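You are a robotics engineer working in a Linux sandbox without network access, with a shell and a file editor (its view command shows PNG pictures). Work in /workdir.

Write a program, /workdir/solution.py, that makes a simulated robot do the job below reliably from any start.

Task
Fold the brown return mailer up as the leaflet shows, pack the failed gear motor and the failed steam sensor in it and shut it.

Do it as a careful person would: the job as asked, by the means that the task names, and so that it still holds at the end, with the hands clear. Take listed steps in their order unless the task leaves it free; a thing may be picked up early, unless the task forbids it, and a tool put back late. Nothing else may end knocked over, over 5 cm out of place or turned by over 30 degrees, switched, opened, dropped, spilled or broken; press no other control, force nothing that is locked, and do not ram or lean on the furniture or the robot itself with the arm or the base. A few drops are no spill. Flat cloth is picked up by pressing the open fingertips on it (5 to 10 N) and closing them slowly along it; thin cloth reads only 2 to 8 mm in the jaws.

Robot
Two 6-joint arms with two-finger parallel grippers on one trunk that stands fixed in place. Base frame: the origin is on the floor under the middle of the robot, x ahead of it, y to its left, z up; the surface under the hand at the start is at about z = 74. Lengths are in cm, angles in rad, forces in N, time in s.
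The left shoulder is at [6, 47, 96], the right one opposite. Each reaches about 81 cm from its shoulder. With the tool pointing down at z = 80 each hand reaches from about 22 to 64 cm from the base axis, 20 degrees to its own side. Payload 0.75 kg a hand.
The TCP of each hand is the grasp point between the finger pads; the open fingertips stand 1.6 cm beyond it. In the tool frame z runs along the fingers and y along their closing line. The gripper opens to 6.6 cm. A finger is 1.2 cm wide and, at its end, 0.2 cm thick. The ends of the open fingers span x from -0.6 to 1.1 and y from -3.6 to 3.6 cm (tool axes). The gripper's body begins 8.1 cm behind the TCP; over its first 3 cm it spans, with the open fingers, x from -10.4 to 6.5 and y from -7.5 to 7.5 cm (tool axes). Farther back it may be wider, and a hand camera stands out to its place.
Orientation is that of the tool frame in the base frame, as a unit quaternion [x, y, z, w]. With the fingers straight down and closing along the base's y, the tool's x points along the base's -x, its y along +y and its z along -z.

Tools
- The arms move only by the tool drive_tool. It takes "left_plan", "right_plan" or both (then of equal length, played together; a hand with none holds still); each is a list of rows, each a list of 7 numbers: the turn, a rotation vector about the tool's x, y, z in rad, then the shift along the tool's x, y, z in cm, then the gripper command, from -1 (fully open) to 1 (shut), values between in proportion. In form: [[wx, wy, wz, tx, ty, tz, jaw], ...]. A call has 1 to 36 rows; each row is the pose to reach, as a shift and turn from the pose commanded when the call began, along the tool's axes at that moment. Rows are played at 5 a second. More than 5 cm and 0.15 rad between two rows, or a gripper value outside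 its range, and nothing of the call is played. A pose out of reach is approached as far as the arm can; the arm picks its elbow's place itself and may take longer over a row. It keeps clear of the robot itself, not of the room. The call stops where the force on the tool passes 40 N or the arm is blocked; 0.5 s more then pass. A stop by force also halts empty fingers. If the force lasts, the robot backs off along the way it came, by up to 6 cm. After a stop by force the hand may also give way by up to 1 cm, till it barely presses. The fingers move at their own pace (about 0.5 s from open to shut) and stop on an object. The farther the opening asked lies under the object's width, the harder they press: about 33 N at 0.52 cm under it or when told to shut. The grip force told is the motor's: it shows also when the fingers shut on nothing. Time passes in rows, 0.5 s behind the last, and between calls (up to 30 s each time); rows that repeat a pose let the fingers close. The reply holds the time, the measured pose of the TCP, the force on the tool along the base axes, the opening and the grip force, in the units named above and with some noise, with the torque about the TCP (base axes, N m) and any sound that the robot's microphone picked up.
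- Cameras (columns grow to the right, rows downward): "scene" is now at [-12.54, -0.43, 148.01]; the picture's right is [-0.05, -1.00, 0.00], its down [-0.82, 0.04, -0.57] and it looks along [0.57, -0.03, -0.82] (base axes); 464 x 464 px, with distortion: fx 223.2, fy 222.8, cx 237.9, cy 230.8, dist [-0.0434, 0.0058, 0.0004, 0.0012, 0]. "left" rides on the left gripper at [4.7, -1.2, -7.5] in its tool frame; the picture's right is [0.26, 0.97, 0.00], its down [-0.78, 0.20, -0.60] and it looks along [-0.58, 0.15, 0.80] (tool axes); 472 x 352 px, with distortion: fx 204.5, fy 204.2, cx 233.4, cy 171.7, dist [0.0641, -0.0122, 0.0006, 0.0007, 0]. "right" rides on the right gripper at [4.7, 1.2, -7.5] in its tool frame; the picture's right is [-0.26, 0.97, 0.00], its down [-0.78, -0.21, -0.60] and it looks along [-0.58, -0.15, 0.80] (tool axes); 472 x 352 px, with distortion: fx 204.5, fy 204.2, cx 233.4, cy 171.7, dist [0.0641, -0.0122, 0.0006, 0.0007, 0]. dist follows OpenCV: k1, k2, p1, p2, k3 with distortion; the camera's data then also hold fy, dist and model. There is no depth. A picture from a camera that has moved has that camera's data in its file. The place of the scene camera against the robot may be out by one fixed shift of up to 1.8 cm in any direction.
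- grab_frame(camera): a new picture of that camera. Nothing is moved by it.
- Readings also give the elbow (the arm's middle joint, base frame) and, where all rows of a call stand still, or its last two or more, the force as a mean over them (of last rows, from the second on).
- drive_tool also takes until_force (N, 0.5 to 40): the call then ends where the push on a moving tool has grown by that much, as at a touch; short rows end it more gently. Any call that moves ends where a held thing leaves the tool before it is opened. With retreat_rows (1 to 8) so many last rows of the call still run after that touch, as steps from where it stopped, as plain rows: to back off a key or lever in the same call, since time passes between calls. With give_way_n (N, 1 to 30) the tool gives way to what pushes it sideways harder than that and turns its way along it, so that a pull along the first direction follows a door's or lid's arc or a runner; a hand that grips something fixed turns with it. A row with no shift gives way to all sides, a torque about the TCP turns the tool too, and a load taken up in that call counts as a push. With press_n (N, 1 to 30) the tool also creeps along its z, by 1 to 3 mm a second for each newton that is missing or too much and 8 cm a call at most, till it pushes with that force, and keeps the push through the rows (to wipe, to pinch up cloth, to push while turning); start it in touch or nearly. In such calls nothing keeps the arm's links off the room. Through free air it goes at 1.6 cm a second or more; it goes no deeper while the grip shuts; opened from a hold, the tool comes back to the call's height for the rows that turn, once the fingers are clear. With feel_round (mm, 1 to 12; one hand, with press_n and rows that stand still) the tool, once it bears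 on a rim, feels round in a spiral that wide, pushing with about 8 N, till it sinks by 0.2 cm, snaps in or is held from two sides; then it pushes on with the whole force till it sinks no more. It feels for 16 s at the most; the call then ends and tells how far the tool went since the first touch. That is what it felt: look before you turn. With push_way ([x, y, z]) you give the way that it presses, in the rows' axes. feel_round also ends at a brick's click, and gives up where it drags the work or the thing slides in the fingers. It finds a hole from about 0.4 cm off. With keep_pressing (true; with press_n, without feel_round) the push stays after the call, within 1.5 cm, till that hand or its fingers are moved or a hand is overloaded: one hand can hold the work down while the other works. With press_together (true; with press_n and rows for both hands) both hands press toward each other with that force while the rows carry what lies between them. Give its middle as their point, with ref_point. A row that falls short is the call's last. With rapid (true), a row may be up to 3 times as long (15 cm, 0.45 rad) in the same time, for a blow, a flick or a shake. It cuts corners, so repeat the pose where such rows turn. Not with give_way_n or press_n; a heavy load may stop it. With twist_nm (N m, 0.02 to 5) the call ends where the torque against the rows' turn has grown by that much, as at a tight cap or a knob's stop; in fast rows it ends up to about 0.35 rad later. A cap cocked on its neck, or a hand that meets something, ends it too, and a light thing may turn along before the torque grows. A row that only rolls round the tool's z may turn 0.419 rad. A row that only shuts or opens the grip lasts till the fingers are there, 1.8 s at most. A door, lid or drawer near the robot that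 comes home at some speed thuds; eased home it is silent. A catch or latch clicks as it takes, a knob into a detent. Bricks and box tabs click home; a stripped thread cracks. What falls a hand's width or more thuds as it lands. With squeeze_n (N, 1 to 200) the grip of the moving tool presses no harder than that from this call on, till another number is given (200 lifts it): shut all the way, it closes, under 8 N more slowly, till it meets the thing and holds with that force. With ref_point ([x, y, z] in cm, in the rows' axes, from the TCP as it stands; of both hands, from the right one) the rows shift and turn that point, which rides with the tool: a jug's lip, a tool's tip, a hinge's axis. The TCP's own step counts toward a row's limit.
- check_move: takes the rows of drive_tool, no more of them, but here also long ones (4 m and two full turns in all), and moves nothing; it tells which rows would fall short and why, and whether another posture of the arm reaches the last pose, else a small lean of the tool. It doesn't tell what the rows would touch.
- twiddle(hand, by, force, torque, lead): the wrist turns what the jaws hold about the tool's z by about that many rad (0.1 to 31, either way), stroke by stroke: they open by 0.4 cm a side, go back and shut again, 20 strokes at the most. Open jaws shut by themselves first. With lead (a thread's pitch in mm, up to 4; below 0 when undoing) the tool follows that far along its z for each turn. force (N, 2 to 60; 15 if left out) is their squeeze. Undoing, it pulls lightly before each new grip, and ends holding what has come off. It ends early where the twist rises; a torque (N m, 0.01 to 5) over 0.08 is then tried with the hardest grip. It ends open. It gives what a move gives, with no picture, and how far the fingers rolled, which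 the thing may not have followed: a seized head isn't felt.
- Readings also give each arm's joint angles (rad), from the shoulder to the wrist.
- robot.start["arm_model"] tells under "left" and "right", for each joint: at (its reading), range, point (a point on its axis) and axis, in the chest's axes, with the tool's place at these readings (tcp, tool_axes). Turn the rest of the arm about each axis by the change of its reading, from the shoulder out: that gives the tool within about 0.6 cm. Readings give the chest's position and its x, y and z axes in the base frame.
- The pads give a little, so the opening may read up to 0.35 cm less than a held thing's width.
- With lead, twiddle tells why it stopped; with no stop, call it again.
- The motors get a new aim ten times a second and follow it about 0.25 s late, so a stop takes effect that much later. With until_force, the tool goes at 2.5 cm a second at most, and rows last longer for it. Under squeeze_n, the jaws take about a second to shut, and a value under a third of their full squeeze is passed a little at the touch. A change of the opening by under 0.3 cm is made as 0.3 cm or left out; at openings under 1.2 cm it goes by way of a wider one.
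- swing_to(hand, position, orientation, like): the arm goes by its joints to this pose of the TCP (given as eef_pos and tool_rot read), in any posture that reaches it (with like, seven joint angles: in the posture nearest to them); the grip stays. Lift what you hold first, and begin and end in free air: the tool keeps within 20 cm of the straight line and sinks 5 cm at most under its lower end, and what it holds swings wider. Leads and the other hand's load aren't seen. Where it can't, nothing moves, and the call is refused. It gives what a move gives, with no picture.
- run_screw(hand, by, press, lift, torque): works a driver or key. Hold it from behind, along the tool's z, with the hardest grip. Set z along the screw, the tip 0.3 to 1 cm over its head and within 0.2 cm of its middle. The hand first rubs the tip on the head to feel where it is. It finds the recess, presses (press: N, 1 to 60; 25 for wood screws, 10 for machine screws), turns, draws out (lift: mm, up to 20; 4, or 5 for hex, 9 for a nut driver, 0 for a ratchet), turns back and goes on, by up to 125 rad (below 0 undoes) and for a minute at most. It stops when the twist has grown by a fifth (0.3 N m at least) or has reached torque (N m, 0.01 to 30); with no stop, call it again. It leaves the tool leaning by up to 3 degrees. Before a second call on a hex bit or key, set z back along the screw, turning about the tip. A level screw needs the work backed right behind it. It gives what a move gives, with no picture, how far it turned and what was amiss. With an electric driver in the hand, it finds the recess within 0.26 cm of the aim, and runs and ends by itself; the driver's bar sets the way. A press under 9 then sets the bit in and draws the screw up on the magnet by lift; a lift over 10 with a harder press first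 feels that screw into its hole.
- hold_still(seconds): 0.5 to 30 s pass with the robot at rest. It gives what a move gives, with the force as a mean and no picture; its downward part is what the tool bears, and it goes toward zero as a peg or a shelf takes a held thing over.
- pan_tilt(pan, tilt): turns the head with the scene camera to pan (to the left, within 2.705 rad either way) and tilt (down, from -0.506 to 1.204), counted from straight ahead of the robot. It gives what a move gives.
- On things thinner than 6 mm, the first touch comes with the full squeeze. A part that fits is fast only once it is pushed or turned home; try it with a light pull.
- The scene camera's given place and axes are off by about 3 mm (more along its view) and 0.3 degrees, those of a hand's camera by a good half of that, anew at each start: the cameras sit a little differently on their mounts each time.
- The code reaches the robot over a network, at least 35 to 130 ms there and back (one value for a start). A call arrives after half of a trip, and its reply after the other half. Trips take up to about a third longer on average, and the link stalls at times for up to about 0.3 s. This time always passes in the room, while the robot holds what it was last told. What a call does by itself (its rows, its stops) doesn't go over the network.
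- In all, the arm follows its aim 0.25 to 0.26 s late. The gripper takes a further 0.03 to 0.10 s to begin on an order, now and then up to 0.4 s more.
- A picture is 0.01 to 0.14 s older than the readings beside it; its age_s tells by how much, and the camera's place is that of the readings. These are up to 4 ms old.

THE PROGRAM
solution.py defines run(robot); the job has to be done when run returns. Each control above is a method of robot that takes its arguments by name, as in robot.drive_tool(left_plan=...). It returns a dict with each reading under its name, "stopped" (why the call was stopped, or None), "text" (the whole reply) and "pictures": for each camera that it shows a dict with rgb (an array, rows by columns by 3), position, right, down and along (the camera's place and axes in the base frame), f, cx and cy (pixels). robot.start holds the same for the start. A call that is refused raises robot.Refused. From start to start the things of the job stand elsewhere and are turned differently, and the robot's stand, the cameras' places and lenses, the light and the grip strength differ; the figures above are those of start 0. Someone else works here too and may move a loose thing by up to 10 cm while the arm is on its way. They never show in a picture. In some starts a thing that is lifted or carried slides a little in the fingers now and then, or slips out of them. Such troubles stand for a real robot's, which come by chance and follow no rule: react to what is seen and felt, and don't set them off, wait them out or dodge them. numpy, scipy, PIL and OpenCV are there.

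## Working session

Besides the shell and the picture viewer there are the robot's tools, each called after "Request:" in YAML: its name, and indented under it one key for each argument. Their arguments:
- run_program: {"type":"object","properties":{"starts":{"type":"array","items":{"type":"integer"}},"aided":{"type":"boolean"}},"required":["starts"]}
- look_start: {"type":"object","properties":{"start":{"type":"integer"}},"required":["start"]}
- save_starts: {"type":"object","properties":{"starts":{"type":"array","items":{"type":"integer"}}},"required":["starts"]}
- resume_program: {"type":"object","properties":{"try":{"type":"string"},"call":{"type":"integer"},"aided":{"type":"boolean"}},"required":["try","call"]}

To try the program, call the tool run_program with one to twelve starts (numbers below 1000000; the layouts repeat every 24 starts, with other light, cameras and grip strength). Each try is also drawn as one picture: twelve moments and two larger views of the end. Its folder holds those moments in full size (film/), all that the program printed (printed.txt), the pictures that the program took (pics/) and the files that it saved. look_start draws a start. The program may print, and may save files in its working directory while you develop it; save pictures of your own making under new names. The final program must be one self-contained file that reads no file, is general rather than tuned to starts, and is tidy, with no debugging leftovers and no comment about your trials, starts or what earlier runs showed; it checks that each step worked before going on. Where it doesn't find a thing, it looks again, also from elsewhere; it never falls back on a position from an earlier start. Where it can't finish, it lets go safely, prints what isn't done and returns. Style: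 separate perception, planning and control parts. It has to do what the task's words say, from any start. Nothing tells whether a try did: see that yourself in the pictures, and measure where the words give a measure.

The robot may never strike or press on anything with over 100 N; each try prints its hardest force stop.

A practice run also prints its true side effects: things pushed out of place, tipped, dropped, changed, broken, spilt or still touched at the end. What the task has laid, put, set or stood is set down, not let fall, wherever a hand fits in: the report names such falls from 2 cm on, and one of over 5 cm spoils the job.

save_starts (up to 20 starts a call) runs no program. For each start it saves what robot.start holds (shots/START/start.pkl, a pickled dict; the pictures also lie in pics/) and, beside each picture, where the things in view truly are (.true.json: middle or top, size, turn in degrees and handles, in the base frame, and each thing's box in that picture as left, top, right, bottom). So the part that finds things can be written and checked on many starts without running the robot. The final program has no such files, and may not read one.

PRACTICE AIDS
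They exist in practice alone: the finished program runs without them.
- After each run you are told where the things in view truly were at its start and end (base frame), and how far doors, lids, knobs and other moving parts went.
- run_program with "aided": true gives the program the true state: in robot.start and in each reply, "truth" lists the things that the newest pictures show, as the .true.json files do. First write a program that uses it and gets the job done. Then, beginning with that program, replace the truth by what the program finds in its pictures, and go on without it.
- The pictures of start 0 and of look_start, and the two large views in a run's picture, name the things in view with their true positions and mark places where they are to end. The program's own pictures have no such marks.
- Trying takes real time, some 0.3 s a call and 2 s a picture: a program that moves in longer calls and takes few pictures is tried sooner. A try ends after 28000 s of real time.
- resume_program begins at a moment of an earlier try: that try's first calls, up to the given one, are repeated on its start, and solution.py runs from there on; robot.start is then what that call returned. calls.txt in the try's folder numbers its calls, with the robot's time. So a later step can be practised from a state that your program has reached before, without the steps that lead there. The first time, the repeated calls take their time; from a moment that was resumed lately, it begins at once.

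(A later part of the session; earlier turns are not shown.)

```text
truly, at the start (base frame, cm): brown return mailer middle [36.6, -2.9, 74.1], turned -54.0 degrees; failed gear motor middle [39.3, 31.7, 74.9], turned -25.0 degrees; brown return mailer inside top [36.9, -2.6, 74.3], turned -54.0 degrees; failed steam sensor middle [49.4, -33.2, 74.9], turned -49.0 degrees; brown return mailer left lid wing middle [43.7, 13.7, 74.1], turned to 0.0 degrees (shut 90.0, open 0.0); brown return mailer left back ear middle [36.9, 9.8, 74.1], turned to 0.0 degrees (shut 90.0, open 0.0); brown return mailer left inner wall middle [26.3, 11.4, 74.1], turned to -0.0 degrees (shut 90.0, open 0.0); brown return mailer left wall top middle [28.1, 8.9, 74.1], turned to -0.0 degrees (shut 90.0, open 0.0); brown return mailer left outer wall middle [30.0, 6.3, 74.1], turned to -0.0 degrees (shut 90.0, open 0.0); brown return mailer lid middle [49.1, 6.2, 74.1], turned to -0.0 degrees (shut 90.0, open 0.0); brown return mailer back wall middle [42.9, 1.7, 74.1], turned to -0.0 degrees (shut 90.0, open 0.0); brown return mailer tuck flap middle [55.0, 10.5, 74.1], turned to -0.0 degrees (shut 90.0, open 0.0); brown return mailer left front ear middle [24.5, 0.9, 74.1], turned to -0.0 degrees (shut 90.0, open 0.0); brown return mailer right front ear middle [36.3, -15.5, 74.1], turned to -0.0 degrees (shut 90.0, open 0.0); brown return mailer front wall middle [30.3, -7.4, 74.1], turned to 0.0 degrees (shut 90.0, open 0.0); brown return mailer right outer wall middle [43.2, -12.0, 74.1], turned to -0.0 degrees (shut 90.0, open 0.0)
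truly, at the end (base frame, cm): brown return mailer right wall top middle [37.1, -7.6, 80.0], turned to 78.8 degrees (shut 90.0, open 0.0); brown return mailer left wall top middle [37.9, 8.4, 80.0], turned to 81.1 degrees (shut 90.0, open 0.0); brown return mailer right outer wall middle [37.1, -7.9, 77.1], turned to 89.6 degrees (shut 90.0, open 0.0); brown return mailer left outer wall middle [37.9, 8.8, 77.1], turned to 89.6 degrees (shut 90.0, open 0.0); brown return mailer right inner wall middle [37.1, -7.2, 77.3], turned to 100.4 degrees (shut 90.0, open 0.0); brown return mailer left inner wall middle [37.9, 8.1, 77.2], turned to 98.1 degrees (shut 90.0, open 0.0); brown return mailer left lid wing middle [38.0, 7.3, 77.6], turned to 97.6 degrees (shut 90.0, open 0.0); brown return mailer right lid wing middle [37.3, -6.3, 77.7], turned to 103.3 degrees (shut 90.0, open 0.0); brown return mailer lid middle [37.5, 0.4, 79.7], turned to 91.5 degrees (shut 90.0, open 0.0); brown return mailer back wall middle [42.3, 0.2, 77.1], turned to 91.3 degrees (shut 90.0, open 0.0); brown return mailer front wall middle [32.6, 0.7, 77.0], turned to 89.1 degrees (shut 90.0, open 0.0)
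truly, parts that move: brown return mailer left lid wing turns from 90 (shut) to 0 (open) degrees: 0 at the start, 0 to 172 on the way, 97.6 at the end; brown return mailer left back ear turns from 90 (shut) to 0 (open) degrees: 0 at the start, -24.3 to 172 on the way, 89.4 at the end; brown return mailer left inner wall turns from 90 (shut) to 0 (open) degrees: -0 at the start, -0 to 102 on the way, 98.1 at the end; brown return mailer left wall top turns from 90 (shut) to 0 (open) degrees: -0 at the start, -0 to 99.4 on the way, 81.1 at the end; brown return mailer left outer wall turns from 90 (shut) to 0 (open) degrees: -0 at the start, -0 to 90.4 on the way, 89.6 at the end; brown return mailer lid turns from 90 (shut) to 0 (open) degrees: -0 at the start, -9.4 to 91.5 on the way, 91.5 at the end; brown return mailer back wall turns from 90 (shut) to 0 (open) degrees: -0 at the start, -0 to 140.4 on the way, 91.3 at the end; brown return mailer tuck flap turns from 90 (shut) to 0 (open) degrees: -0 at the start, -0 to 116.5 on the way, 88.1 at the end
The mailer is packed and shut.

start 68: the program ran to its end; ended at 597 s after 446 calls; force stops 0; side effects: none; picture: runs/092_start68/film.png
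truly, at the start (base frame, cm): brown return mailer middle [34.2, -13.4, 74.1], turned -75.0 degrees; failed gear motor middle [38.8, 24.7, 74.9], turned -35.0 degrees; brown return mailer inside top [34.6, -13.3, 74.3], turned -75.0 degrees; failed steam sensor middle [58.0, -24.8, 74.9], turned -13.0 degrees; brown return mailer right inner wall middle [38.8, -30.4, 74.1], turned to -0.0 degrees (shut 90.0, open 0.0); brown return mailer right wall top middle [38.0, -27.4, 74.1], turned to -0.0 degrees (shut 90.0, open 0.0); brown return mailer right outer wall middle [37.2, -24.3, 74.1], turned to -0.0 degrees (shut 90.0, open 0.0); brown return mailer right back ear middle [44.3, -21.2, 74.1], turned to 0.0 degrees (shut 90.0, open 0.0); brown return mailer right front ear middle [29.5, -25.2, 74.1], turned to -0.0 degrees (shut 90.0, open 0.0); brown return mailer left inner wall middle [29.6, 3.6, 74.1], turned to -0.0 degrees (shut 90.0, open 0.0); brown return mailer left wall top middle [30.5, 0.6, 74.1], turned to -0.0 degrees (shut 90.0, open 0.0); brown return mailer left back ear middle [39.0, -1.6, 74.1], turned to 0.0 degrees (shut 90.0, open 0.0); brown return mailer left outer wall middle [31.3, -2.5, 74.1], turned to -0.0 degrees (shut 90.0, open 0.0); brown return mailer right lid wing middle [51.6, -18.4, 74.1], turned to 0.0 degrees (shut 90.0, open 0.0); brown return mailer left lid wing middle [46.7, -0.4, 74.1], turned to 0.0 degrees (shut 90.0, open 0.0); brown return mailer left front ear middle [24.2, -5.6, 74.1], turned to -0.0 degrees (shut 90.0, open 0.0)
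truly, at the end (base frame, cm): brown return mailer right wall top middle [36.1, -7.8, 80.0], turned to 80.6 degrees (shut 90.0, open 0.0); brown return mailer left wall top middle [36.4, 8.3, 80.0], turned to 87.8 degrees (shut 90.0, open 0.0); brown return mailer right outer wall middle [36.1, -8.1, 77.1], turned to 89.6 degrees (shut 90.0, open 0.0); brown return mailer right inner wall middle [36.1, -7.4, 77.2], turned to 98.6 degrees (shut 90.0, open 0.0); brown return mailer left outer wall middle [36.4, 8.6, 77.1], turned to 89.5 degrees (shut 90.0, open 0.0); brown return mailer right lid wing middle [36.3, -6.5, 77.7], turned to 103.2 degrees (shut 90.0, open 0.0); brown return mailer left lid wing middle [36.5, 7.2, 77.6], turned to 96.3 degrees (shut 90.0, open 0.0); brown return mailer left inner wall middle [36.4, 7.9, 77.2], turned to 91.5 degrees (shut 90.0, open 0.0); brown return mailer lid middle [36.3, 0.3, 79.7], turned to 91.5 degrees (shut 90.0, open 0.0); brown return mailer back wall middle [41.1, 0.2, 77.1], turned to 91.3 degrees (shut 90.0, open 0.0); brown return mailer front wall middle [31.3, 0.4, 77.0], turned to 89.1 degrees (shut 90.0, open 0.0); leaflet middle [77.1, -11.8, 87.3], turned -77.0 degrees
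truly, parts that move: brown return mailer right inner wall turns from 90 (shut) to 0 (open) degrees: -0 at the start, -0 to 109.7 on the way, 98.6 at the end; brown return mailer right wall top turns from 90 (shut) to 0 (open) degrees: -0 at the start, -0 to 93.2 on the way, 80.6 at the end; brown return mailer right outer wall turns from 90 (shut) to 0 (open) degrees: -0 at the start, -0 to 90.4 on the way, 89.6 at the end; brown return mailer right back ear turns from 90 (shut) to 0 (open) degrees: 0 at the start, -9.9 to 172 on the way, 89.4 at the end; brown return mailer right front ear turns from 90 (shut) to 0 (open) degrees: -0 at the start, -17.9 to 172 on the way, 89.4 at the end; brown return mailer left inner wall turns from 90 (shut) to 0 (open) degrees: -0 at the start, -0 to 104.2 on the way, 91.5 at the end; brown return mailer left wall top turns from 90 (shut) to 0 (open) degrees: -0 at the start, -0 to 99.4 on the way, 87.8 at the end; brown return mailer left back ear turns from 90 (shut) to 0 (open) degrees: 0 at the start, -24.4 to 172 on the way, 89.4 at the end
Could not roll the right side wall in: the right side wall did not come up.
The mailer is packed and shut.

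start 69: the program ran to its end; ended at 552 s after 419 calls; force stops 0; side effects: none; picture: runs/092_start69/film.png
truly, at the start (base frame, cm): brown return mailer middle [36.6, -8.6, 74.1], turned -86.0 degrees; failed gear motor middle [44.3, 33.8, 74.9], turned 89.0 degrees; brown return mailer inside top [37.0, -8.5, 74.3], turned -86.0 degrees; failed steam sensor middle [56.4, -33.5, 74.9], turned -172.0 degrees; brown return mailer right wall top middle [37.7, -23.0, 74.1], turned to -0.0 degrees (shut 90.0, open 0.0); brown return mailer right inner wall middle [37.9, -26.2, 74.1], turned to -0.0 degrees (shut 90.0, open 0.0); brown return mailer right outer wall middle [37.4, -19.8, 74.1], turned to -0.0 degrees (shut 90.0, open 0.0); brown return mailer right front ear middle [29.7, -19.2, 74.1], turned to -0.0 degrees (shut 90.0, open 0.0); brown return mailer left inner wall middle [35.3, 9.0, 74.1], turned to -0.0 degrees (shut 90.0, open 0.0); brown return mailer left front ear middle [28.2, 1.0, 74.1], turned to -0.0 degrees (shut 90.0, open 0.0); brown return mailer left wall top middle [35.5, 5.9, 74.1], turned to -0.0 degrees (shut 90.0, open 0.0); brown return mailer left outer wall middle [35.7, 2.7, 74.1], turned to -0.0 degrees (shut 90.0, open 0.0); brown return mailer right back ear middle [45.0, -18.1, 74.1], turned to 0.0 degrees (shut 90.0, open 0.0); brown return mailer front wall middle [28.8, -9.1, 74.1], turned to 0.0 degrees (shut 90.0, open 0.0); brown return mailer left back ear middle [43.5, 2.1, 74.1], turned to 0.0 degrees (shut 90.0, open 0.0); brown return mailer back wall middle [44.4, -8.0, 74.1], turned to -0.0 degrees (shut 90.0, open 0.0)
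truly, at the end (base frame, cm): brown return mailer right wall top middle [36.2, -8.0, 80.0], turned to 81.9 degrees (shut 90.0, open 0.0); brown return mailer left wall top middle [37.1, 8.1, 80.0], turned to 80.7 degrees (shut 90.0, open 0.0); brown return mailer right outer wall middle [36.2, -8.3, 77.1], turned to 89.6 degrees (shut 90.0, open 0.0); brown return mailer right inner wall middle [36.2, -7.6, 77.2], turned to 97.4 degrees (shut 90.0, open 0.0); brown return mailer right lid wing middle [36.4, -6.7, 77.7], turned to 103.3 degrees (shut 90.0, open 0.0); brown return mailer left outer wall middle [37.1, 8.4, 77.1], turned to 89.6 degrees (shut 90.0, open 0.0); brown return mailer left inner wall middle [37.1, 7.7, 77.2], turned to 98.5 degrees (shut 90.0, open 0.0); brown return mailer left lid wing middle [37.2, 7.0, 77.6], turned to 96.6 degrees (shut 90.0, open 0.0); brown return mailer lid middle [36.7, 0.0, 79.7], turned to 91.5 degrees (shut 90.0, open 0.0); brown return mailer back wall middle [41.5, -0.2, 77.1], turned to 91.3 degrees (shut 90.0, open 0.0); brown return mailer front wall middle [31.7, 0.3, 77.0], turned to 89.1 degrees (shut 90.0, open 0.0); leaflet middle [71.8, 3.6, 87.3], turned -86.0 degrees
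truly, parts that move: brown return mailer right wall top turns from 90 (shut) to 0 (open) degrees: -0 at the start, -0 to 94.9 on the way, 81.9 at the end; brown return mailer right inner wall turns from 90 (shut) to 0 (open) degrees: -0 at the start, -0 to 102.2 on the way, 97.4 at the end; brown return mailer right outer wall turns from 90 (shut) to 0 (open) degrees: -0 at the start, -0 to 90.5 on the way, 89.6 at the end; brown return mailer right front ear turns from 90 (shut) to 0 (open) degrees: -0 at the start, -17.1 to 172 on the way, 89.4 at the end; brown return mailer left inner wall turns from 90 (shut) to 0 (open) degrees: -0 at the start, -0 to 109.5 on the way, 98.5 at the end; brown return mailer left front ear turns from 90 (shut) to 0 (open) degrees: -0 at the start, -17.1 to 172 on the way, 89.4 at the end; brown return mailer left wall top turns from 90 (shut) to 0 (open) degrees: -0 at the start, -0 to 99.3 on the way, 80.7 at the end; brown return mailer left outer wall turns from 90 (shut) to 0 (open) degrees: -0 at the start, -0 to 90.4 on the way, 89.6 at the end
Could not move the gear motor out of the way: stopped in row 1 (left hand): the held thing left the tool; the commanded pose is now the measured one.
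The mailer is packed and shut.

start 70: the program ran to its end; ended at 626 s after 473 calls; force stops 2, the hardest at 40 N; side effects: none; picture: runs/092_start70/film.png
truly, at the start (base frame, cm): brown return mailer middle [38.2, -2.6, 74.1], turned -120.0 degrees; failed gear motor middle [40.6, 31.2, 74.9], turned -72.0 degrees; brown return mailer inside top [38.5, -2.8, 74.3], turned -120.0 degrees; failed steam sensor middle [44.1, -28.6, 74.9], turned 93.0 degrees; brown return mailer right back ear middle [39.7, -15.2, 74.1], turned to 0.0 degrees (shut 90.0, open 0.0); brown return mailer right wall top middle [30.9, -15.1, 74.1], turned to -0.0 degrees (shut 90.0, open 0.0); brown return mailer left front ear middle [36.7, 10.0, 74.1], turned to -0.0 degrees (shut 90.0, open 0.0); brown return mailer right outer wall middle [32.5, -12.3, 74.1], turned to -0.0 degrees (shut 90.0, open 0.0); brown return mailer right inner wall middle [29.3, -17.8, 74.1], turned to -0.0 degrees (shut 90.0, open 0.0); brown return mailer right lid wing middle [46.8, -18.4, 74.1], turned to 0.0 degrees (shut 90.0, open 0.0); brown return mailer front wall middle [31.5, 1.4, 74.1], turned to 0.0 degrees (shut 90.0, open 0.0); brown return mailer left outer wall middle [43.9, 7.1, 74.1], turned to -0.0 degrees (shut 90.0, open 0.0); brown return mailer left wall top middle [45.6, 9.9, 74.1], turned to -0.0 degrees (shut 90.0, open 0.0); brown return mailer back wall middle [44.9, -6.5, 74.1], turned to -0.0 degrees (shut 90.0, open 0.0); brown return mailer left inner wall middle [47.2, 12.6, 74.1], turned to -0.0 degrees (shut 90.0, open 0.0); brown return mailer right front ear middle [26.5, -7.4, 74.1], turned to -0.0 degrees (shut 90.0, open 0.0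)
truly, at the end (base frame, cm): brown return mailer right wall top middle [35.1, -7.3, 80.0], turned to 78.5 degrees (shut 90.0, open 0.0); brown return mailer left wall top middle [36.1, 8.7, 80.0], turned to 81.5 degrees (shut 90.0, open 0.0); brown return mailer right outer wall middle [35.1, -7.7, 77.1], turned to 89.6 degrees (shut 90.0, open 0.0); brown return mailer right inner wall middle [35.1, -7.0, 77.3], turned to 100.6 degrees (shut 90.0, open 0.0); brown return mailer left outer wall middle [36.1, 9.0, 77.1], turned to 89.6 degrees (shut 90.0, open 0.0); brown return mailer left inner wall middle [36.1, 8.3, 77.2], turned to 97.7 degrees (shut 90.0, open 0.0); brown return mailer left lid wing middle [36.2, 7.6, 77.6], turned to 96.9 degrees (shut 90.0, open 0.0); brown return mailer lid middle [35.6, 0.7, 79.7], turned to 91.5 degrees (shut 90.0, open 0.0); brown return mailer front wall middle [30.7, 1.0, 77.0], turned to 89.1 degrees (shut 90.0, open 0.0); brown return mailer back wall middle [40.4, 0.4, 77.1], turned to 91.3 degrees (shut 90.0, open 0.0); leaflet middle [75.2, 1.1, 87.3], turned -92.0 degrees
truly, parts that move: brown return mailer right back ear turns from 90 (shut) to 0 (open) degrees: 0 at the start, -25 to 172 on the way, 89.4 at the end; brown return mailer right wall top turns from 90 (shut) to 0 (open) degrees: -0 at the start, -0 to 92.2 on the way, 78.5 at the end; brown return mailer left front ear turns from 90 (shut) to 0 (open) degrees: -0 at the start, -18.3 to 172 on the way, 89.4 at the end; brown return mailer right outer wall turns from 90 (shut) to 0 (open) degrees: -0 at the start, -0.1 to 90.6 on the way, 89.6 at the end; brown return mailer right inner wall turns from 90 (shut) to 0 (open) degrees: -0 at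 the start, -0 to 111.7 on the way, 100.6 at the end; brown return mailer right lid wing turns from 90 (shut) to 0 (open) degrees: 0 at the start, 0 to 172 on the way, 103.3 at the end; brown return mailer front wall turns from 90 (shut) to 0 (open) degrees: 0 at the start, 0 to 144.6 on the way, 89.1 at the end; brown return mailer left outer wall turns from 90 (shut) to 0 (open) degrees: -0 at the start, -0 to 90.4 on the way, 89.6 at the end
Could not roll the right side wall in: the right side wall is not locked.
The mailer is packed and shut.

start 71: the program ran to its end; ended at 582 s after 409 calls; force stops 0; side effects: none; picture: runs/092_start71/film.png
truly, at the start (base frame, cm): brown return mailer middle [35.1, -1.9, 74.1], turned -82.0 degrees; failed gear motor middle [39.5, 29.3, 74.9], turned -104.0 degrees; brown return mailer inside top [35.5, -1.9, 74.3], turned -82.0 degrees; failed steam sensor middle [30.6, -28.9, 74.9], turned -89.0 degrees; brown return mailer left outer wall middle [33.5, 9.2, 74.1], turned to -0.0 degrees (shut 90.0, open 0.0); brown return mailer left wall top middle [33.0, 12.4, 74.1], turned to -0.0 degrees (shut 90.0, open 0.0); brown return mailer left inner wall middle [32.6, 15.5, 74.1], turned to -0.0 degrees (shut 90.0, open 0.0); brown return mailer left back ear middle [41.2, 9.2, 74.1], turned to 0.0 degrees (shut 90.0, open 0.0); brown return mailer left front ear middle [26.1, 7.0, 74.1], turned to -0.0 degrees (shut 90.0, open 0.0); brown return mailer back wall middle [42.8, -0.8, 74.1], turned to -0.0 degrees (shut 90.0, open 0.0); brown return mailer front wall middle [27.4, -3.0, 74.1], turned to 0.0 degrees (shut 90.0, open 0.0); brown return mailer left lid wing middle [49.1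, 9.5, 74.1], turned to 0.0 degrees (shut 90.0, open 0.0); brown return mailer lid middle [50.4, 0.3, 74.1], turned to -0.0 degrees (shut 90.0, open 0.0); brown return mailer right front ear middle [29.0, -13.0, 74.1], turned to -0.0 degrees (shut 90.0, open 0.0); brown return mailer right wall top middle [37.2, -16.2, 74.1], turned to -0.0 degrees (shut 90.0, open 0.0); brown return mailer right outer wall middle [36.7, -13.0, 74.1], turned to -0.0 degrees (shut 90.0, open 0.0)
truly, at the end (base frame, cm): brown return mailer right wall top middle [36.1, -7.0, 80.0], turned to 79.3 degrees (shut 90.0, open 0.0); brown return mailer left wall top middle [37.4, 9.0, 80.0], turned to 85.7 degrees (shut 90.0, open 0.0); brown return mailer right outer wall middle [36.1, -7.3, 77.1], turned to 89.6 degrees (shut 90.0, open 0.0); brown return mailer left outer wall middle [37.4, 9.4, 77.1], turned to 89.5 degrees (shut 90.0, open 0.0); brown return mailer right inner wall middle [36.1, -6.6, 77.3], turned to 99.9 degrees (shut 90.0, open 0.0); brown return mailer left inner wall middle [37.4, 8.6, 77.2], turned to 93.5 degrees (shut 90.0, open 0.0); brown return mailer left lid wing middle [37.5, 8.0, 77.6], turned to 96.4 degrees (shut 90.0, open 0.0); brown return mailer lid middle [36.8, 1.0, 79.7], turned to 91.5 degrees (shut 90.0, open 0.0); brown return mailer front wall middle [31.8, 1.4, 77.0], turned to 89.1 degrees (shut 90.0, open 0.0); brown return mailer back wall middle [41.6, 0.6, 77.1], turned to 91.3 degrees (shut 90.0, open 0.0); leaflet middle [75.8, 9.6, 87.3], turned -87.0 degrees
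truly, parts that move: brown return mailer left outer wall turns from 90 (shut) to 0 (open) degrees: -0 at the start, -0 to 90.4 on the way, 89.5 at the end; brown return mailer left wall top turns from 90 (shut) to 0 (open) degrees: -0 at the start, -0 to 99.5 on the way, 85.7 at the end; brown return mailer left inner wall turns from 90 (shut) to 0 (open) degrees: -0 at the start, -0 to 108.4 on the way, 93.5 at the end; brown return mailer left back ear turns from 90 (shut) to 0 (open) degrees: 0 at the start, -25.1 to 172 on the way, 89.4 at the end; brown return mailer left front ear turns from 90 (shut) to 0 (open) degrees: -0 at the start, -16.1 to 172 on the way, 89.4 at the end; brown return mailer back wall turns from 90 (shut) to 0 (open) degrees: -0 at the start, -0 to 140.7 on the way, 91.3 at the end; brown return mailer front wall turns from 90 (shut) to 0 (open) degrees: 0 at the start, 0 to 143.8 on the way, 89.1 at the end; brown return mailer left lid wing turns from 90 (shut) to 0 (open) degrees: 0 at the start, 0 to 172 on the way, 96.4 at the end
The mailer is packed and shut.

start 72: the program ran to its end; ended at 576 s after 408 calls; force stops 0; side effects: none; picture: runs/092_start72/film.png
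truly, at the start (base frame, cm): brown return mailer middle [35.2, 4.8, 74.1], turned -108.0 degrees; failed gear motor middle [50.8, 24.3, 74.9], turned -47.0 degrees; brown return mailer inside top [35.6, 4.7, 74.3], turned -108.0 degrees; failed steam sensor middle [43.7, -23.4, 74.9], turned -54.0 degrees; brown return mailer left wall top middle [39.6, 18.6, 74.1], turned to -0.0 degrees (shut 90.0, open 0.0); brown return mailer left outer wall middle [38.6, 15.5, 74.1], turned to -0.0 degrees (shut 90.0, open 0.0); brown return mailer left inner wall middle [40.6, 21.6, 74.1], turned to -0.0 degrees (shut 90.0, open 0.0); brown return mailer left front ear middle [31.0, 16.8, 74.1], turned to -0.0 degrees (shut 90.0, open 0.0); brown return mailer left back ear middle [45.6, 12.1, 74.1], turned to 0.0 degrees (shut 90.0, open 0.0); brown return mailer front wall middle [27.8, 7.2, 74.1], turned to 0.0 degrees (shut 90.0, open 0.0); brown return mailer right outer wall middle [31.8, -5.9, 74.1], turned to -0.0 degrees (shut 90.0, open 0.0); brown return mailer right wall top middle [30.8, -9.0, 74.1], turned to -0.0 degrees (shut 90.0, open 0.0); brown return mailer back wall middle [42.7, 2.4, 74.1], turned to -0.0 degrees (shut 90.0, open 0.0); brown return mailer right inner wall middle [29.8, -12.0, 74.1], turned to -0.0 degrees (shut 90.0, open 0.0); brown return mailer right back ear middle [39.4, -7.2, 74.1], turned to 0.0 degrees (shut 90.0, open 0.0); brown return mailer left lid wing middle [52.8, 8.9, 74.1], turned to 0.0 degrees (shut 90.0, open 0.0)
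truly, at the end (base frame, cm): brown return mailer left wall top middle [37.3, 9.3, 80.0], turned to 80.4 degrees (shut 90.0, open 0.0); brown return mailer right wall top middle [35.3, -6.6, 80.0], turned to 78.2 degrees (shut 90.0, open 0.0); brown return mailer left outer wall middle [37.4, 9.7, 77.1], turned to 89.6 degrees (shut 90.0, open 0.0); brown return mailer right outer wall middle [35.3, -6.9, 77.1], turned to 89.6 degrees (shut 90.0, open 0.0); brown return mailer left inner wall middle [37.3, 9.0, 77.2], turned to 98.8 degrees (shut 90.0, open 0.0); brown return mailer left lid wing middle [37.3, 8.2, 77.6], turned to 98.3 degrees (shut 90.0, open 0.0); brown return mailer right inner wall middle [35.3, -6.2, 77.3], turned to 100.9 degrees (shut 90.0, open 0.0); brown return mailer lid middle [36.3, 1.4, 79.7], turned to 91.5 degrees (shut 90.0, open 0.0); brown return mailer front wall middle [31.4, 2.0, 77.0], turned to 89.1 degrees (shut 90.0, open 0.0); brown return mailer back wall middle [41.1, 0.8, 77.1], turned to 91.3 degrees (shut 90.0, open 0.0); leaflet middle [70.6, 7.3, 87.3], turned -92.0 degrees
truly, parts that move: brown return mailer left wall top turns from 90 (shut) to 0 (open) degrees: -0 at the start, -0 to 99.4 on the way, 80.4 at the end; brown return mailer left outer wall turns from 90 (shut) to 0 (open) degrees: -0 at the start, -0 to 90.4 on the way, 89.6 at the end; brown return mailer left inner wall turns from 90 (shut) to 0 (open) degrees: -0 at the start, -0 to 100.3 on the way, 98.8 at the end; brown return mailer left front ear turns from 90 (shut) to 0 (open) degrees: -0 at the start, -19.2 to 172 on the way, 89.4 at the end; brown return mailer left back ear turns from 90 (shut) to 0 (open) degrees: 0 at the start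, -8.3 to 172 on the way, 89.4 at the end; brown return mailer front wall turns from 90 (shut) to 0 (open) degrees: 0 at the start, 0 to 145 on the way, 89.1 at the end; brown return mailer right outer wall turns from 90 (shut) to 0 (open) degrees: -0 at the start, -0 to 91.4 on the way, 89.6 at the end; brown return mailer right wall top turns from 90 (shut) to 0 (open) degrees: -0 at the start, -0 to 88.2 on the way, 78.2 at the end
The mailer is packed and shut.

start 73: the program ran to its end; ended at 546 s after 422 calls; force stops 0; side effects: none; picture: runs/092_start73/film.png
truly, at the start (base frame, cm): brown return mailer middle [35.2, -6.2, 74.1], turned -109.0 degrees; failed gear motor middle [36.0, 24.7, 74.9], turned -3.0 degrees; brown return mailer inside top [35.6, -6.4, 74.3], turned -109.0 degrees; failed steam sensor middle [37.8, -33.8, 74.9], turned 15.0 degrees; brown return mailer right lid wing middle [46.8, -20.0, 74.1], turned to 0.0 degrees (shut 90.0, open 0.0); brown return mailer right back ear middle [39.2, -18.3, 74.1], turned to 0.0 degrees (shut 90.0, open 0.0); brown return mailer right wall top middle [30.5, -19.9, 74.1], turned to -0.0 degrees (shut 90.0, open 0.0); brown return mailer right inner wall middle [29.5, -22.9, 74.1], turned to -0.0 degrees (shut 90.0, open 0.0); brown return mailer right outer wall middle [31.5, -16.9, 74.1], turned to -0.0 degrees (shut 90.0, open 0.0); brown return mailer lid middle [49.8, -11.2, 74.1], turned to -0.0 degrees (shut 90.0, open 0.0); brown return mailer back wall middle [42.6, -8.8, 74.1], turned to -0.0 degrees (shut 90.0, open 0.0); brown return mailer tuck flap middle [56.7, -13.6, 74.1], turned to -0.0 degrees (shut 90.0, open 0.0); brown return mailer right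 front ear middle [24.7, -13.3, 74.1], turned to -0.0 degrees (shut 90.0, open 0.0); brown return mailer left front ear middle [31.3, 5.8, 74.1], turned to -0.0 degrees (shut 90.0, open 0.0); brown return mailer left outer wall middle [38.9, 4.4, 74.1], turned to -0.0 degrees (shut 90.0, open 0.0); brown return mailer front wall middle [27.9, -3.7, 74.1], turned to 0.0 degrees (shut 90.0, open 0.0)
truly, at the end (base frame, cm): brown return mailer right wall top middle [35.7, -7.4, 80.0], turned to 81.0 degrees (shut 90.0, open 0.0); brown return mailer left wall top middle [36.2, 8.6, 80.0], turned to 82.1 degrees (shut 90.0, open 0.0); brown return mailer right outer wall middle [35.7, -7.8, 77.1], turned to 89.6 degrees (shut 90.0, open 0.0); brown return mailer right inner wall middle [35.7, -7.0, 77.2], turned to 98.2 degrees (shut 90.0, open 0.0); brown return mailer left outer wall middle [36.2, 8.9, 77.1], turned to 89.6 degrees (shut 90.0, open 0.0); brown return mailer right lid wing middle [35.9, -6.1, 77.7], turned to 103.3 degrees (shut 90.0, open 0.0); brown return mailer left inner wall middle [36.2, 8.2, 77.2], turned to 97.1 degrees (shut 90.0, open 0.0); brown return mailer left lid wing middle [36.3, 7.6, 77.6], turned to 96.1 degrees (shut 90.0, open 0.0); brown return mailer lid middle [36.0, 0.6, 79.7], turned to 91.5 degrees (shut 90.0, open 0.0); brown return mailer front wall middle [31.0, 0.8, 77.0], turned to 89.1 degrees (shut 90.0, open 0.0); brown return mailer back wall middle [40.8, 0.4, 77.1], turned to 91.3 degrees (shut 90.0, open 0.0); leaflet middle [71.2, 2.0, 87.3], turned -87.0 degrees
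truly, parts that move: brown return mailer right lid wing turns from 90 (shut) to 0 (open) degrees: 0 at the start, 0 to 172 on the way, 103.3 at the end; brown return mailer right back ear turns from 90 (shut) to 0 (open) degrees: 0 at the start, -24.5 to 172 on the way, 89.4 at the end; brown return mailer right wall top turns from 90 (shut) to 0 (open) degrees: -0 at the start, -0 to 90.9 on the way, 81 at the end; brown return mailer right inner wall turns from 90 (shut) to 0 (open) degrees: -0 at the start, -0 to 109.7 on the way, 98.2 at the end; brown return mailer right outer wall turns from 90 (shut) to 0 (open) degrees: -0 at the start, -0 to 90.5 on the way, 89.6 at the end; brown return mailer lid turns from 90 (shut) to 0 (open) degrees: -0 at the start, -9.4 to 91.5 on the way, 91.5 at the end; brown return mailer back wall turns from 90 (shut) to 0 (open) degrees: -0 at the start, -0 to 140.5 on the way, 91.3 at the end; brown return mailer tuck flap turns from 90 (shut) to 0 (open) degrees: -0 at the start, -0 to 127.3 on the way, 88.1 at the end
The mailer is packed and shut.
```

View /workdir/runs/092_start63/film.png

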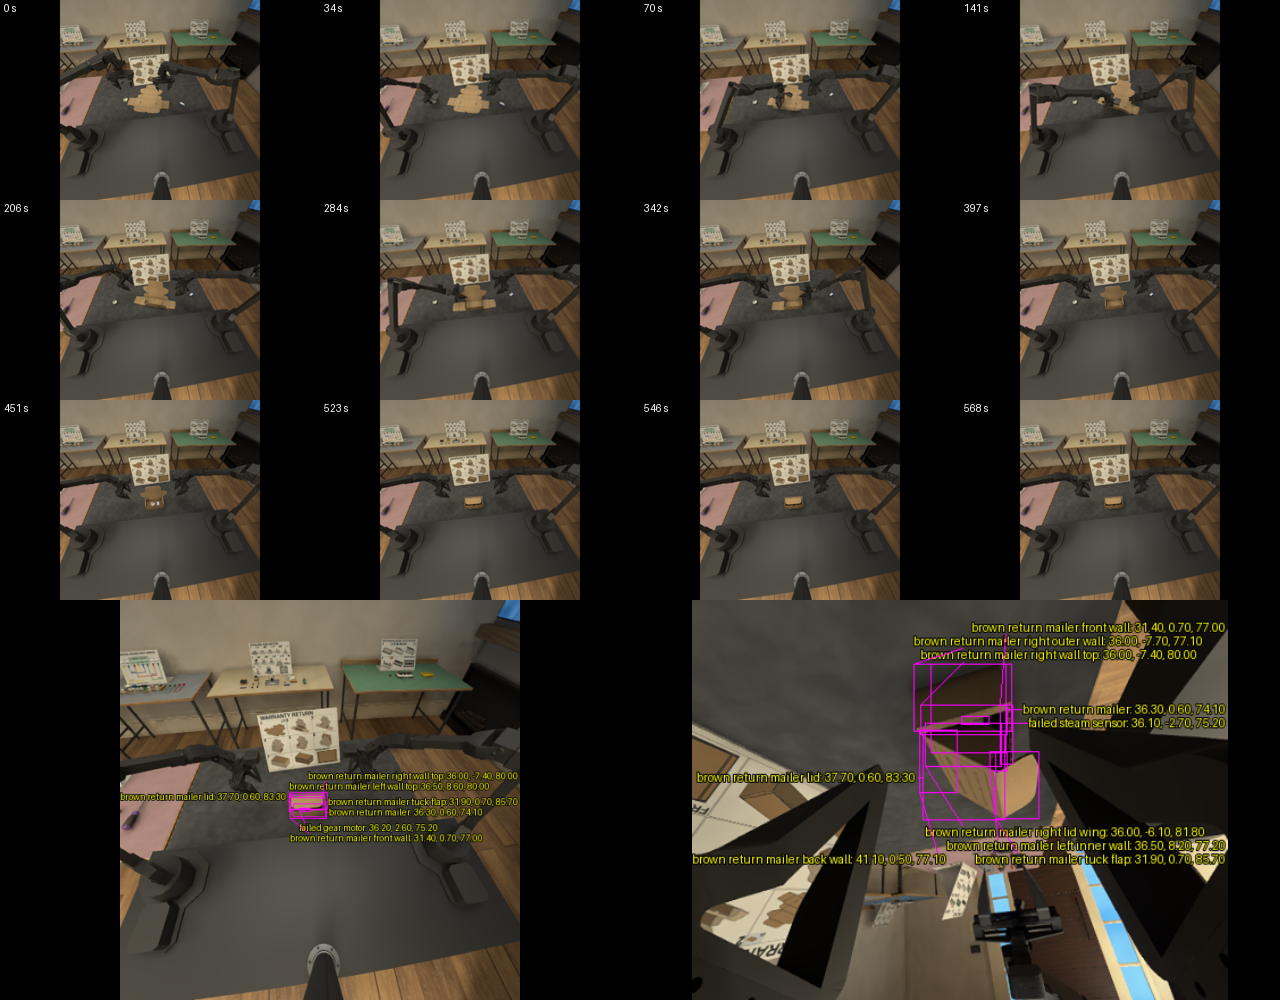

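```bash
cd /workdir && tail -75 runs/092_start63/calls.txt | cut -c1-220; ls runs/092_start63/pics | tail -40; cat dev/stub; cat dev/h2.py
```

```text
367 497.3 s drive_tool
368 498.7 s drive_tool
369 500.1 s drive_tool
370 500.9 s drive_tool
371 502.9 s drive_tool
372 505.1 s drive_tool
373 505.3 s grab_frame
374 505.4 s grab_frame
375 506.9 s drive_tool
376 508.5 s drive_tool
377 510.1 s drive_tool
378 512.0 s drive_tool
379 514.0 s drive_tool
380 515.5 s drive_tool
381 517.0 s drive_tool
382 518.0 s drive_tool
383 519.4 s drive_tool
384 521.2 s drive_tool
385 523.1 s drive_tool
386 523.2 s grab_frame
387 523.3 s grab_frame
388 523.4 s grab_frame
389 525.1 s drive_tool
390 525.2 s grab_frame
391 525.4 s grab_frame
392 525.5 s grab_frame
393 527.0 s drive_tool
394 528.0 s drive_tool
395 529.4 s drive_tool
396 530.6 s drive_tool
397 531.6 s drive_tool
398 533.0 s drive_tool
399 534.3 s drive_tool
400 534.4 s grab_frame
401 534.5 s grab_frame
402 534.6 s grab_frame
403 536.4 s drive_tool
404 536.5 s grab_frame
405 536.6 s grab_frame
406 536.8 s grab_frame
407 538.3 s drive_tool
408 539.4 s drive_tool
409 540.8 s drive_tool
410 542.0 s drive_tool
411 543.0 s drive_tool
412 544.4 s drive_tool
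413 545.6 s drive_tool
414 545.7 s grab_frame
415 545.8 s grab_frame
416 545.9 s grab_frame
417 547.7 s drive_tool
418 547.8 s grab_frame
419 547.9 s grab_frame
420 548.0 s grab_frame
421 549.5 s drive_tool
422 550.6 s drive_tool
423 552.0 s drive_tool
424 553.2 s drive_tool
425 554.2 s drive_tool
426 555.6 s drive_tool
427 556.8 s drive_tool
428 556.9 s grab_frame
429 557.0 s grab_frame
430 557.2 s grab_frame
431 558.9 s drive_tool
432 559.0 s grab_frame
433 559.1 s grab_frame
434 559.3 s grab_frame
435 560.8 s drive_tool
436 561.8 s drive_tool
437 563.2 s drive_tool
438 564.4 s drive_tool
439 565.5 s drive_tool
440 566.9 s drive_tool
441 568.1 s drive_tool
418_left.json
418_left.png
419_right.json
419_right.png
427_scene.json
427_scene.png
428_left.json
428_left.png
429_right.json
429_right.png
431_scene.json
431_scene.png
432_left.json
432_left.png
433_right.json
433_right.png
441_scene.json
441_scene.png
442_left.json
442_left.png
443_right.json
443_right.png
445_scene.json
445_scene.png
446_left.json
446_left.png
447_right.json
447_right.png
455_scene.json
455_scene.png
456_left.json
456_left.png
457_right.json
457_right.png
459_scene.json
459_scene.png
460_left.json
460_left.png
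461_right.json
461_right.png
#!/bin/bash
cat > /workdir/solution.py <<X
import sys; sys.path.insert(0,'/workdir/dev')
import h2
def run(robot): h2.run(robot,$1)
X
"""dev harness round the real program: logs against truth, saves looks and snapshots"""
import sys,os,pickle,copy,builtins,traceback,time
sys.path.insert(0,'/workdir/src')
from f_job import *
import f_job,c_see,e_ctl
np.set_printoptions(precision=2,suppress=True,linewidth=250)
_log=open('log.txt','a',buffering=1) if '/runs/' in os.getcwd() else None
def log(*a): builtins.print(*a,file=_log)
def both(*a): builtins.print(*a);log('##',*a)
f_job.print=both
NAMES={'front':'front wall','back':'back wall','lid':'lid','flap':'tuck flap'};AB={'front':'F','back':'B','lid':'L','flap':'T'}
for h in SIDE:
    for k,v,a in(('front ear','front ear','fe'),('back ear','back ear','be'),('wing','lid wing','w'),('outer','outer wall','o'),('top','wall top','t'),('inner','inner wall','i')):NAMES[f'{h} {k}']=f'{h} {v}';AB[f'{h} {k}']=h[0]+a
MN='brown return mailer'
class G: th={};fresh={};n=0;depth=0;last=None;job=None;views=[];shown={};off=vec(0,0,0)
def where(skip=0):
    f=sys._getframe();o=[]
    while f:
        if f.f_code.co_filename.endswith('f_job.py') and f.f_code.co_name not in('work','attempt','run','press','<lambda>','look','sighting'):o.append(f'{f.f_code.co_name}:{f.f_lineno}')
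        f=f.f_back
    return '<'.join(o[:2])
def tangles(): return {k:G.th[f'{MN} {v}']['now'] for k,v in NAMES.items() if f'{MN} {v}' in G.th}
def tbox():
    m=G.th.get(MN);return m and table_frame(vec(*m['centre'])+G.off,m['yaw']+90)
def state():
    m=G.th.get(MN)
    if not m:return ''
    o='';b=f"box{m['centre']} {m['yaw']+90:.0f} t{m['tilt']}"
    if b!=G.shown.get('box'):o+=b;G.shown['box']=b
    for k,a in tangles().items():
        if abs(a-G.shown.get(k,0))>=2:o+=f' {AB[k]}={a:.0f}';G.shown[k]=a
    for p in PARTS:
        t=G.th.get('failed '+p.name)
        if t:
            b=f" {p.name.split()[1]}{t['centre']} {t['yaw']:.0f} t{t['tilt']}"
            if b!=G.shown.get(p.name):o+=b;G.shown[p.name]=b
    return o
class Proxy:
    def __init__(s,r):s.r=r;s.Refused=r.Refused;s.start=r.start;s.note(r.start)
    def note(s,r):
        G.fresh={}
        for t in r.get('truth') or []:G.fresh[t['name']]=G.th[t['name']]=t
        if 'left_force' in r:G.last=r
    def __getattr__(s,tool):
        def f(**k):
            G.n+=1;r=getattr(s.r,tool)(**k);s.note(r)
            ex=[l for l in r['text'].split('\n') if l and not l.startswith(('time','left_','right_','chest','head pan','left joints','right joints','taken','stops so far'))]
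            if ex:log('  !!',G.n,where(),ex)
            if tool=='drive_tool' and Hands.ROWS_PER_CALL<36:
                B=tbox();o=f'     .{G.n}'
                for h in SIDE:
                    if h+'_plan' in k:A=G.job.hands[h];A.read(r);S=Stance(h,B);o+=f' {h[0]} {S.tip(A).round(1)} F{(S.mirror*(S.axes.T@r[h+"_force"])).round().astype(int)} w{A.width}'
                log('    ',' '.join((o+' | '+state()).split()).replace('[ ','['))
            return r
        return f
def wrap(name):
    orig=getattr(Hands,name)
    def f(s,*a,**k):
        G.depth+=1
        try:return orig(s,*a,**k)
        finally:
            G.depth-=1
            if not G.depth:
                hs=list(a[0]) if name in('move','reach') else [a[0]] if name!='wait' else []
                o=f'[{G.n}] {G.last["time"]:.0f}s {name} {where()}';B=tbox() or G.job.mailer.levelled()
                for h in hs:
                    S=Stance(h,B);A=s[h];F=S.mirror*(S.axes.T@G.last[h+'_force'])
                    o+=f' | {h[0]} {S.tip(A).round(1)} e{(S.mirror*(S.axes.T@(A.pose().p-A.goal.p))).round(1)} F{F.round().astype(int)} w{A.width}'
                log(' '.join((o+' | '+state()).split()).replace('[ ','['))
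    setattr(Hands,name,f)
for n in('move','reach','keep_pressing','swing','wait'):wrap(n)
_vi=View.__init__
def vi(s,camera,picture,arms,errors):
    _vi(s,camera,picture,arms,errors);s.raw=(G.n,camera,picture,copy.deepcopy(arms),copy.deepcopy(errors));G.views.append(s.raw)
View.__init__=vi
def dump(kind,**k):
    pickle.dump(dict(views=G.views,th=copy.deepcopy(G.th),off=G.off,at=where(),**k),open(f'{kind}_{G.n:03d}.pkl','wb'));G.views=[]
def versus(m):
    B=tbox()
    if not B:return f'{m.origin} {m.heading:.0f} '+' '.join(f'{AB[k]}={a:.0f}' for k,a in m.angles.items() if abs(a)>3)
    T=tangles();return f'd{(m.origin-B.origin-(0,0,G.th[MN]["centre"][2]-74.15)).round(2)} {wrapped(m.heading-B.heading):.1f} '+' '.join(f'{AB[k]}={m.angles[k]:.0f}/{a:.0f}' for k,a in T.items() if abs(m.angles[k]-a)>3.5)
AG=[];_fit=c_see.fit
def fit2(*a,**k):r=_fit(*a,**k);AG.append(round(float(r[1]),2));return r
c_see.fit=fit2
_look=Eyes.look
def look(s,cameras,*a,**k):
    G.views=[];AG.clear();inp=dict(mailer=s.mailer,usual=dict(s.usual),errors=copy.deepcopy(s.errors),cameras=cameras,a=a,k=k);t=time.process_time();ok=False
    try:r=_look(s,cameras,*a,**k);ok=True;return r
    finally:log(f'[{G.n}] LOOK {where()} {"".join(c[0] for c in cameras)} {time.process_time()-t:.1f}s ag{AG} '+(versus(s.mailer) if ok else 'FAILED'),state());dump('look',out=s.mailer,**inp)
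Eyes.look=look
_cal=Eyes.calibrate
def cal(s,views):
    AG.clear();m=s.mailer;G.views=[v.raw for v in views];dump('cal',mailer=m);_cal(s,views)
    if MN in G.th:G.off=(s.mailer.origin-G.th[MN]['centre'])*(1,1,0)
    log('CAL',AG,'off',G.off,versus(s.mailer),'scene',s.errors['scene'][:3],*[np.degrees(s.errors[h][:6]) for h in SIDE])
Eyes.calibrate=cal
_fp=c_see.find_part
def fp(view,part,near,reach):
    r=_fp(view,part,near,reach);t=G.th.get('failed '+part.name)
    log(f'[{G.n}] PART {part.name} {view.camera}',r and (f"d{(r[0]-t['centre']-G.off)[:2]} {wrapped(r[1]-t['yaw'],180):.0f}" if t else r));G.views=[view.raw];dump('part',part=part,near=near,reach=reach);return r
f_job.find_part=fp
_lb=c_see.find_in_box
def lb(view,mailer,part):
    r=_lb(view,mailer,part);log(f'[{G.n}] INBOX',r);G.views=[view.raw];dump('inbox',part=part,mailer=mailer);return r
f_job.find_in_box=lb
def snapshot(job,i):
    r,sc=job.hands.robot,job.eyes.scene;job.hands.robot=job.eyes.scene=None
    pickle.dump((job,i,G.n,G.th,G.off),open(f'snap_{i:02d}.pkl','wb'));job.hands.robot,job.eyes.scene=r,sc
def split_in(names,n):
    o=Hands.move
    def f(s,*a,**k):
        Hands.ROWS_PER_CALL=n if where().split(':')[0] in names else 36
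        try:return o(s,*a,**k)
        finally:Hands.ROWS_PER_CALL=36
    Hands.move=f
def run(robot,resume=None,stop=None,attempts=None,then=None,split=None):
    if split:split_in(*split)
    P=Proxy(robot);first=0
    if attempts:f_job.ATTEMPTS=attempts
    if resume:
        import glob;d,i=resume;job,first,G.n,G.th,G.off=pickle.load(open(glob.glob(f'/workdir/runs/{d}*/snap_{i:02d}.pkl')[0],'rb'));job.hands.robot=P;G.job=job
        for k,v in Job(Proxy0()).__dict__.items():job.__dict__.setdefault(k,v)
        job.hands.wait(0.5)
    else:job=G.job=Job(P)
    try:
        for i,(name,step) in list(enumerate(job.steps()))[first:stop]:
            snapshot(job,i);log(f'=== {i} {name} (resume call {G.n}) t={G.last["time"]:.0f}')
            if not job.attempt(name,step):both('Not done from',name);break
        else:
            snapshot(job,stop or 99);both(f'ALL DONE (resume call {G.n}) t={G.last["time"]:.0f}')
        if then:then(job)
        job.eyes.view('scene');G.shown={};log('END',state())
    except Exception:both(traceback.format_exc())
class Proxy0:
    start=pickle.load(open('/workdir/shots/0/start.pkl','rb'))
def logged(name):
    o=getattr(f_job,name)
    def f(*a,**k):
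        t=time.process_time();r=o(*a,**k);log(f'PLAN {name} {time.process_time()-t:.1f}s',[x if not isinstance(x,(Mailer,Grasp)) else round(x.heading) if isinstance(x,Mailer) else x.pitch for x in r]);return r
    setattr(f_job,name,f)
for n in('plan_edge_clamp','plan_scoop','plan_grasp'):logged(n)
_sight=Eyes.sight
def sight(s,hand,*a,**k):
    G.views=[];AG.clear();inp=dict(mailer=s.mailer,usual=dict(s.usual),errors=copy.deepcopy(s.errors));r=None
    try:r=_sight(s,hand,*a,**k);return r
    finally:log(f'[{G.n}] SIGHT {where()} {hand[0]} ag{AG} '+(versus(r)+f' tilt{np.degrees(r.axes[:2,2]).round(1)}' if r else 'FAILED'),state());dump('sight',out=r,**inp)
Eyes.sight=sight
```

```bash
cd /workdir && ls runs/092_start63/pics | grep png | tail -36 | head -14 | tr '\n' ' '; echo; ls runs/092_start65/pics | grep png | tail -30 | tr '\n' ' '; echo; tail -75 runs/092_start65/calls.txt | cut -c1-220 | tr '\n' ';'; echo; sed -n 345,372p runs/092_start63/calls.txt | tr '\n' ';'; ls runs/092_start63 runs/092_start63/film; cat dev/lg dev/tr dev/build
```

```text
362_right.png 365_scene.png 366_left.png 367_right.png 373_scene.png 374_right.png 383_scene.png 384_left.png 390_scene.png 391_left.png 400_scene.png 401_right.png 413_scene.png 414_left.png 
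339_scene.png 340_right.png 349_left.png 352_scene.png 354_right.png 359_right.png 361_right.png 366_scene.png 367_left.png 376_right.png 379_scene.png 380_left.png 381_right.png 388_scene.png 389_right.png 398_scene.png 399_left.png 405_scene.png 406_left.png 417_scene.png 418_right.png 429_scene.png 430_left.png 431_right.png 440_scene.png 441_left.png 442_right.png 449_scene.png 450_left.png 451_right.png 
356 464.5 s drive_tool;357 465.3 s drive_tool;358 466.2 s drive_tool;359 466.3 s grab_frame;360 466.4 s grab_frame;361 469.4 s drive_tool;362 470.2 s drive_tool;363 475.0 s drive_tool;364 476.0 s drive_tool;365 477.0 s drive_tool;366 477.9 s drive_tool;367 479.5 s drive_tool;368 481.8 s drive_tool;369 481.9 s grab_frame;370 482.0 s grab_frame;371 484.8 s drive_tool;372 489.6 s drive_tool;373 492.2 s hold_still;374 494.2 s drive_tool;375 496.4 s drive_tool;376 496.5 s grab_frame;377 496.6 s grab_frame;378 499.2 s drive_tool;379 500.0 s drive_tool;380 503.8 s drive_tool;381 505.0 s drive_tool;382 506.4 s drive_tool;383 507.2 s drive_tool;384 509.2 s drive_tool;385 510.0 s drive_tool;386 511.0 s drive_tool;387 513.4 s drive_tool;388 513.4 s grab_frame;389 513.5 s grab_frame;390 515.2 s drive_tool;391 516.8 s drive_tool;392 517.9 s drive_tool;393 519.3 s drive_tool;394 520.3 s drive_tool;395 522.5 s drive_tool;396 523.6 s drive_tool;397 524.6 s drive_tool;398 526.0 s drive_tool;399 527.2 s drive_tool;400 527.3 s grab_frame;401 527.4 s grab_frame;402 527.5 s grab_frame;403 530.6 s drive_tool;404 531.7 s drive_tool;405 533.1 s drive_tool;406 534.2 s drive_tool;407 535.0 s drive_tool;408 536.0 s drive_tool;409 537.4 s drive_tool;410 539.8 s drive_tool;411 539.9 s grab_frame;412 540.0 s grab_frame;413 540.0 s grab_frame;414 541.3 s drive_tool;415 542.7 s drive_tool;416 543.9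 s drive_tool;417 544.9 s drive_tool;418 546.2 s drive_tool;419 547.4 s drive_tool;420 547.5 s grab_frame;421 547.6 s grab_frame;422 547.6 s grab_frame;423 551.0 s drive_tool;424 552.0 s drive_tool;425 553.4 s drive_tool;426 554.6 s drive_tool;427 555.5 s drive_tool;428 556.5 s drive_tool;429 557.9 s drive_tool;430 560.3 s drive_tool;
345 458.7 s drive_tool;346 458.8 s grab_frame;347 459.0 s grab_frame;348 461.8 s drive_tool;349 462.6 s drive_tool;350 467.5 s drive_tool;351 468.5 s drive_tool;352 469.5 s drive_tool;353 470.5 s drive_tool;354 472.1 s drive_tool;355 474.4 s drive_tool;356 474.5 s grab_frame;357 474.6 s grab_frame;358 477.4 s drive_tool;359 482.3 s drive_tool;360 484.9 s hold_still;361 487.4 s drive_tool;362 489.7 s drive_tool;363 489.8 s grab_frame;364 489.9 s grab_frame;365 492.6 s drive_tool;366 493.4 s drive_tool;367 497.3 s drive_tool;368 498.7 s drive_tool;369 500.1 s drive_tool;370 500.9 s drive_tool;371 502.9 s drive_tool;372 505.1 s drive_tool;runs/092_start63:
calls.txt
film
film.png
pics
printed.txt
solution.py

runs/092_start63/film:
00_0s.png
01_34s.png
02_70s.png
03_141s.png
04_206s.png
05_284s.png
06_342s.png
07_397s.png
08_451s.png
09_523s.png
10_546s.png
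11_568s.png
#!/bin/bash
# lg RUN [grep pattern]
for d in $(ls -d /workdir/runs/$1 /workdir/runs/$1_start* 2>/dev/null); do echo "--- $d"; grep -E "${2:-.}" $d/log.txt | cut -c1-${W:-220}; done
#!/bin/bash
# tr RUN [lines before]: the lines before each trouble
for d in $(ls -d /workdir/runs/$1 /workdir/runs/$1_start* 2>/dev/null); do if grep -q "## Could\|## Trace" $d/log.txt; then echo "--- $d"; grep -v "withdraw:[0-9]*<recover\|park:[0-9]*<withdraw" $d/log.txt | grep -B${2:-6} -m${M:-9} "## Could\|## Trace" | sed 's/<[a-z_]*:[0-9]*//' | cut -c1-${W:-200}; fi; done
#!/usr/bin/env python3
import glob,sys
parts=[]
for f in sorted(glob.glob('/workdir/src/[a-f]_*.py')):
    t=''.join(l for l in open(f) if not l.rstrip().endswith('#dev'))
    parts.append(t.strip('\n'))
out='\n\n\n'.join(parts)+'\n'
open(sys.argv[1] if len(sys.argv)>1 else '/workdir/solution.py','w').write(out)
compile(out,'solution.py','exec')
print(len(out.split('\n')),'lines; long:',[i+1 for i,l in enumerate(out.split('\n')) if len(l)>120])
```

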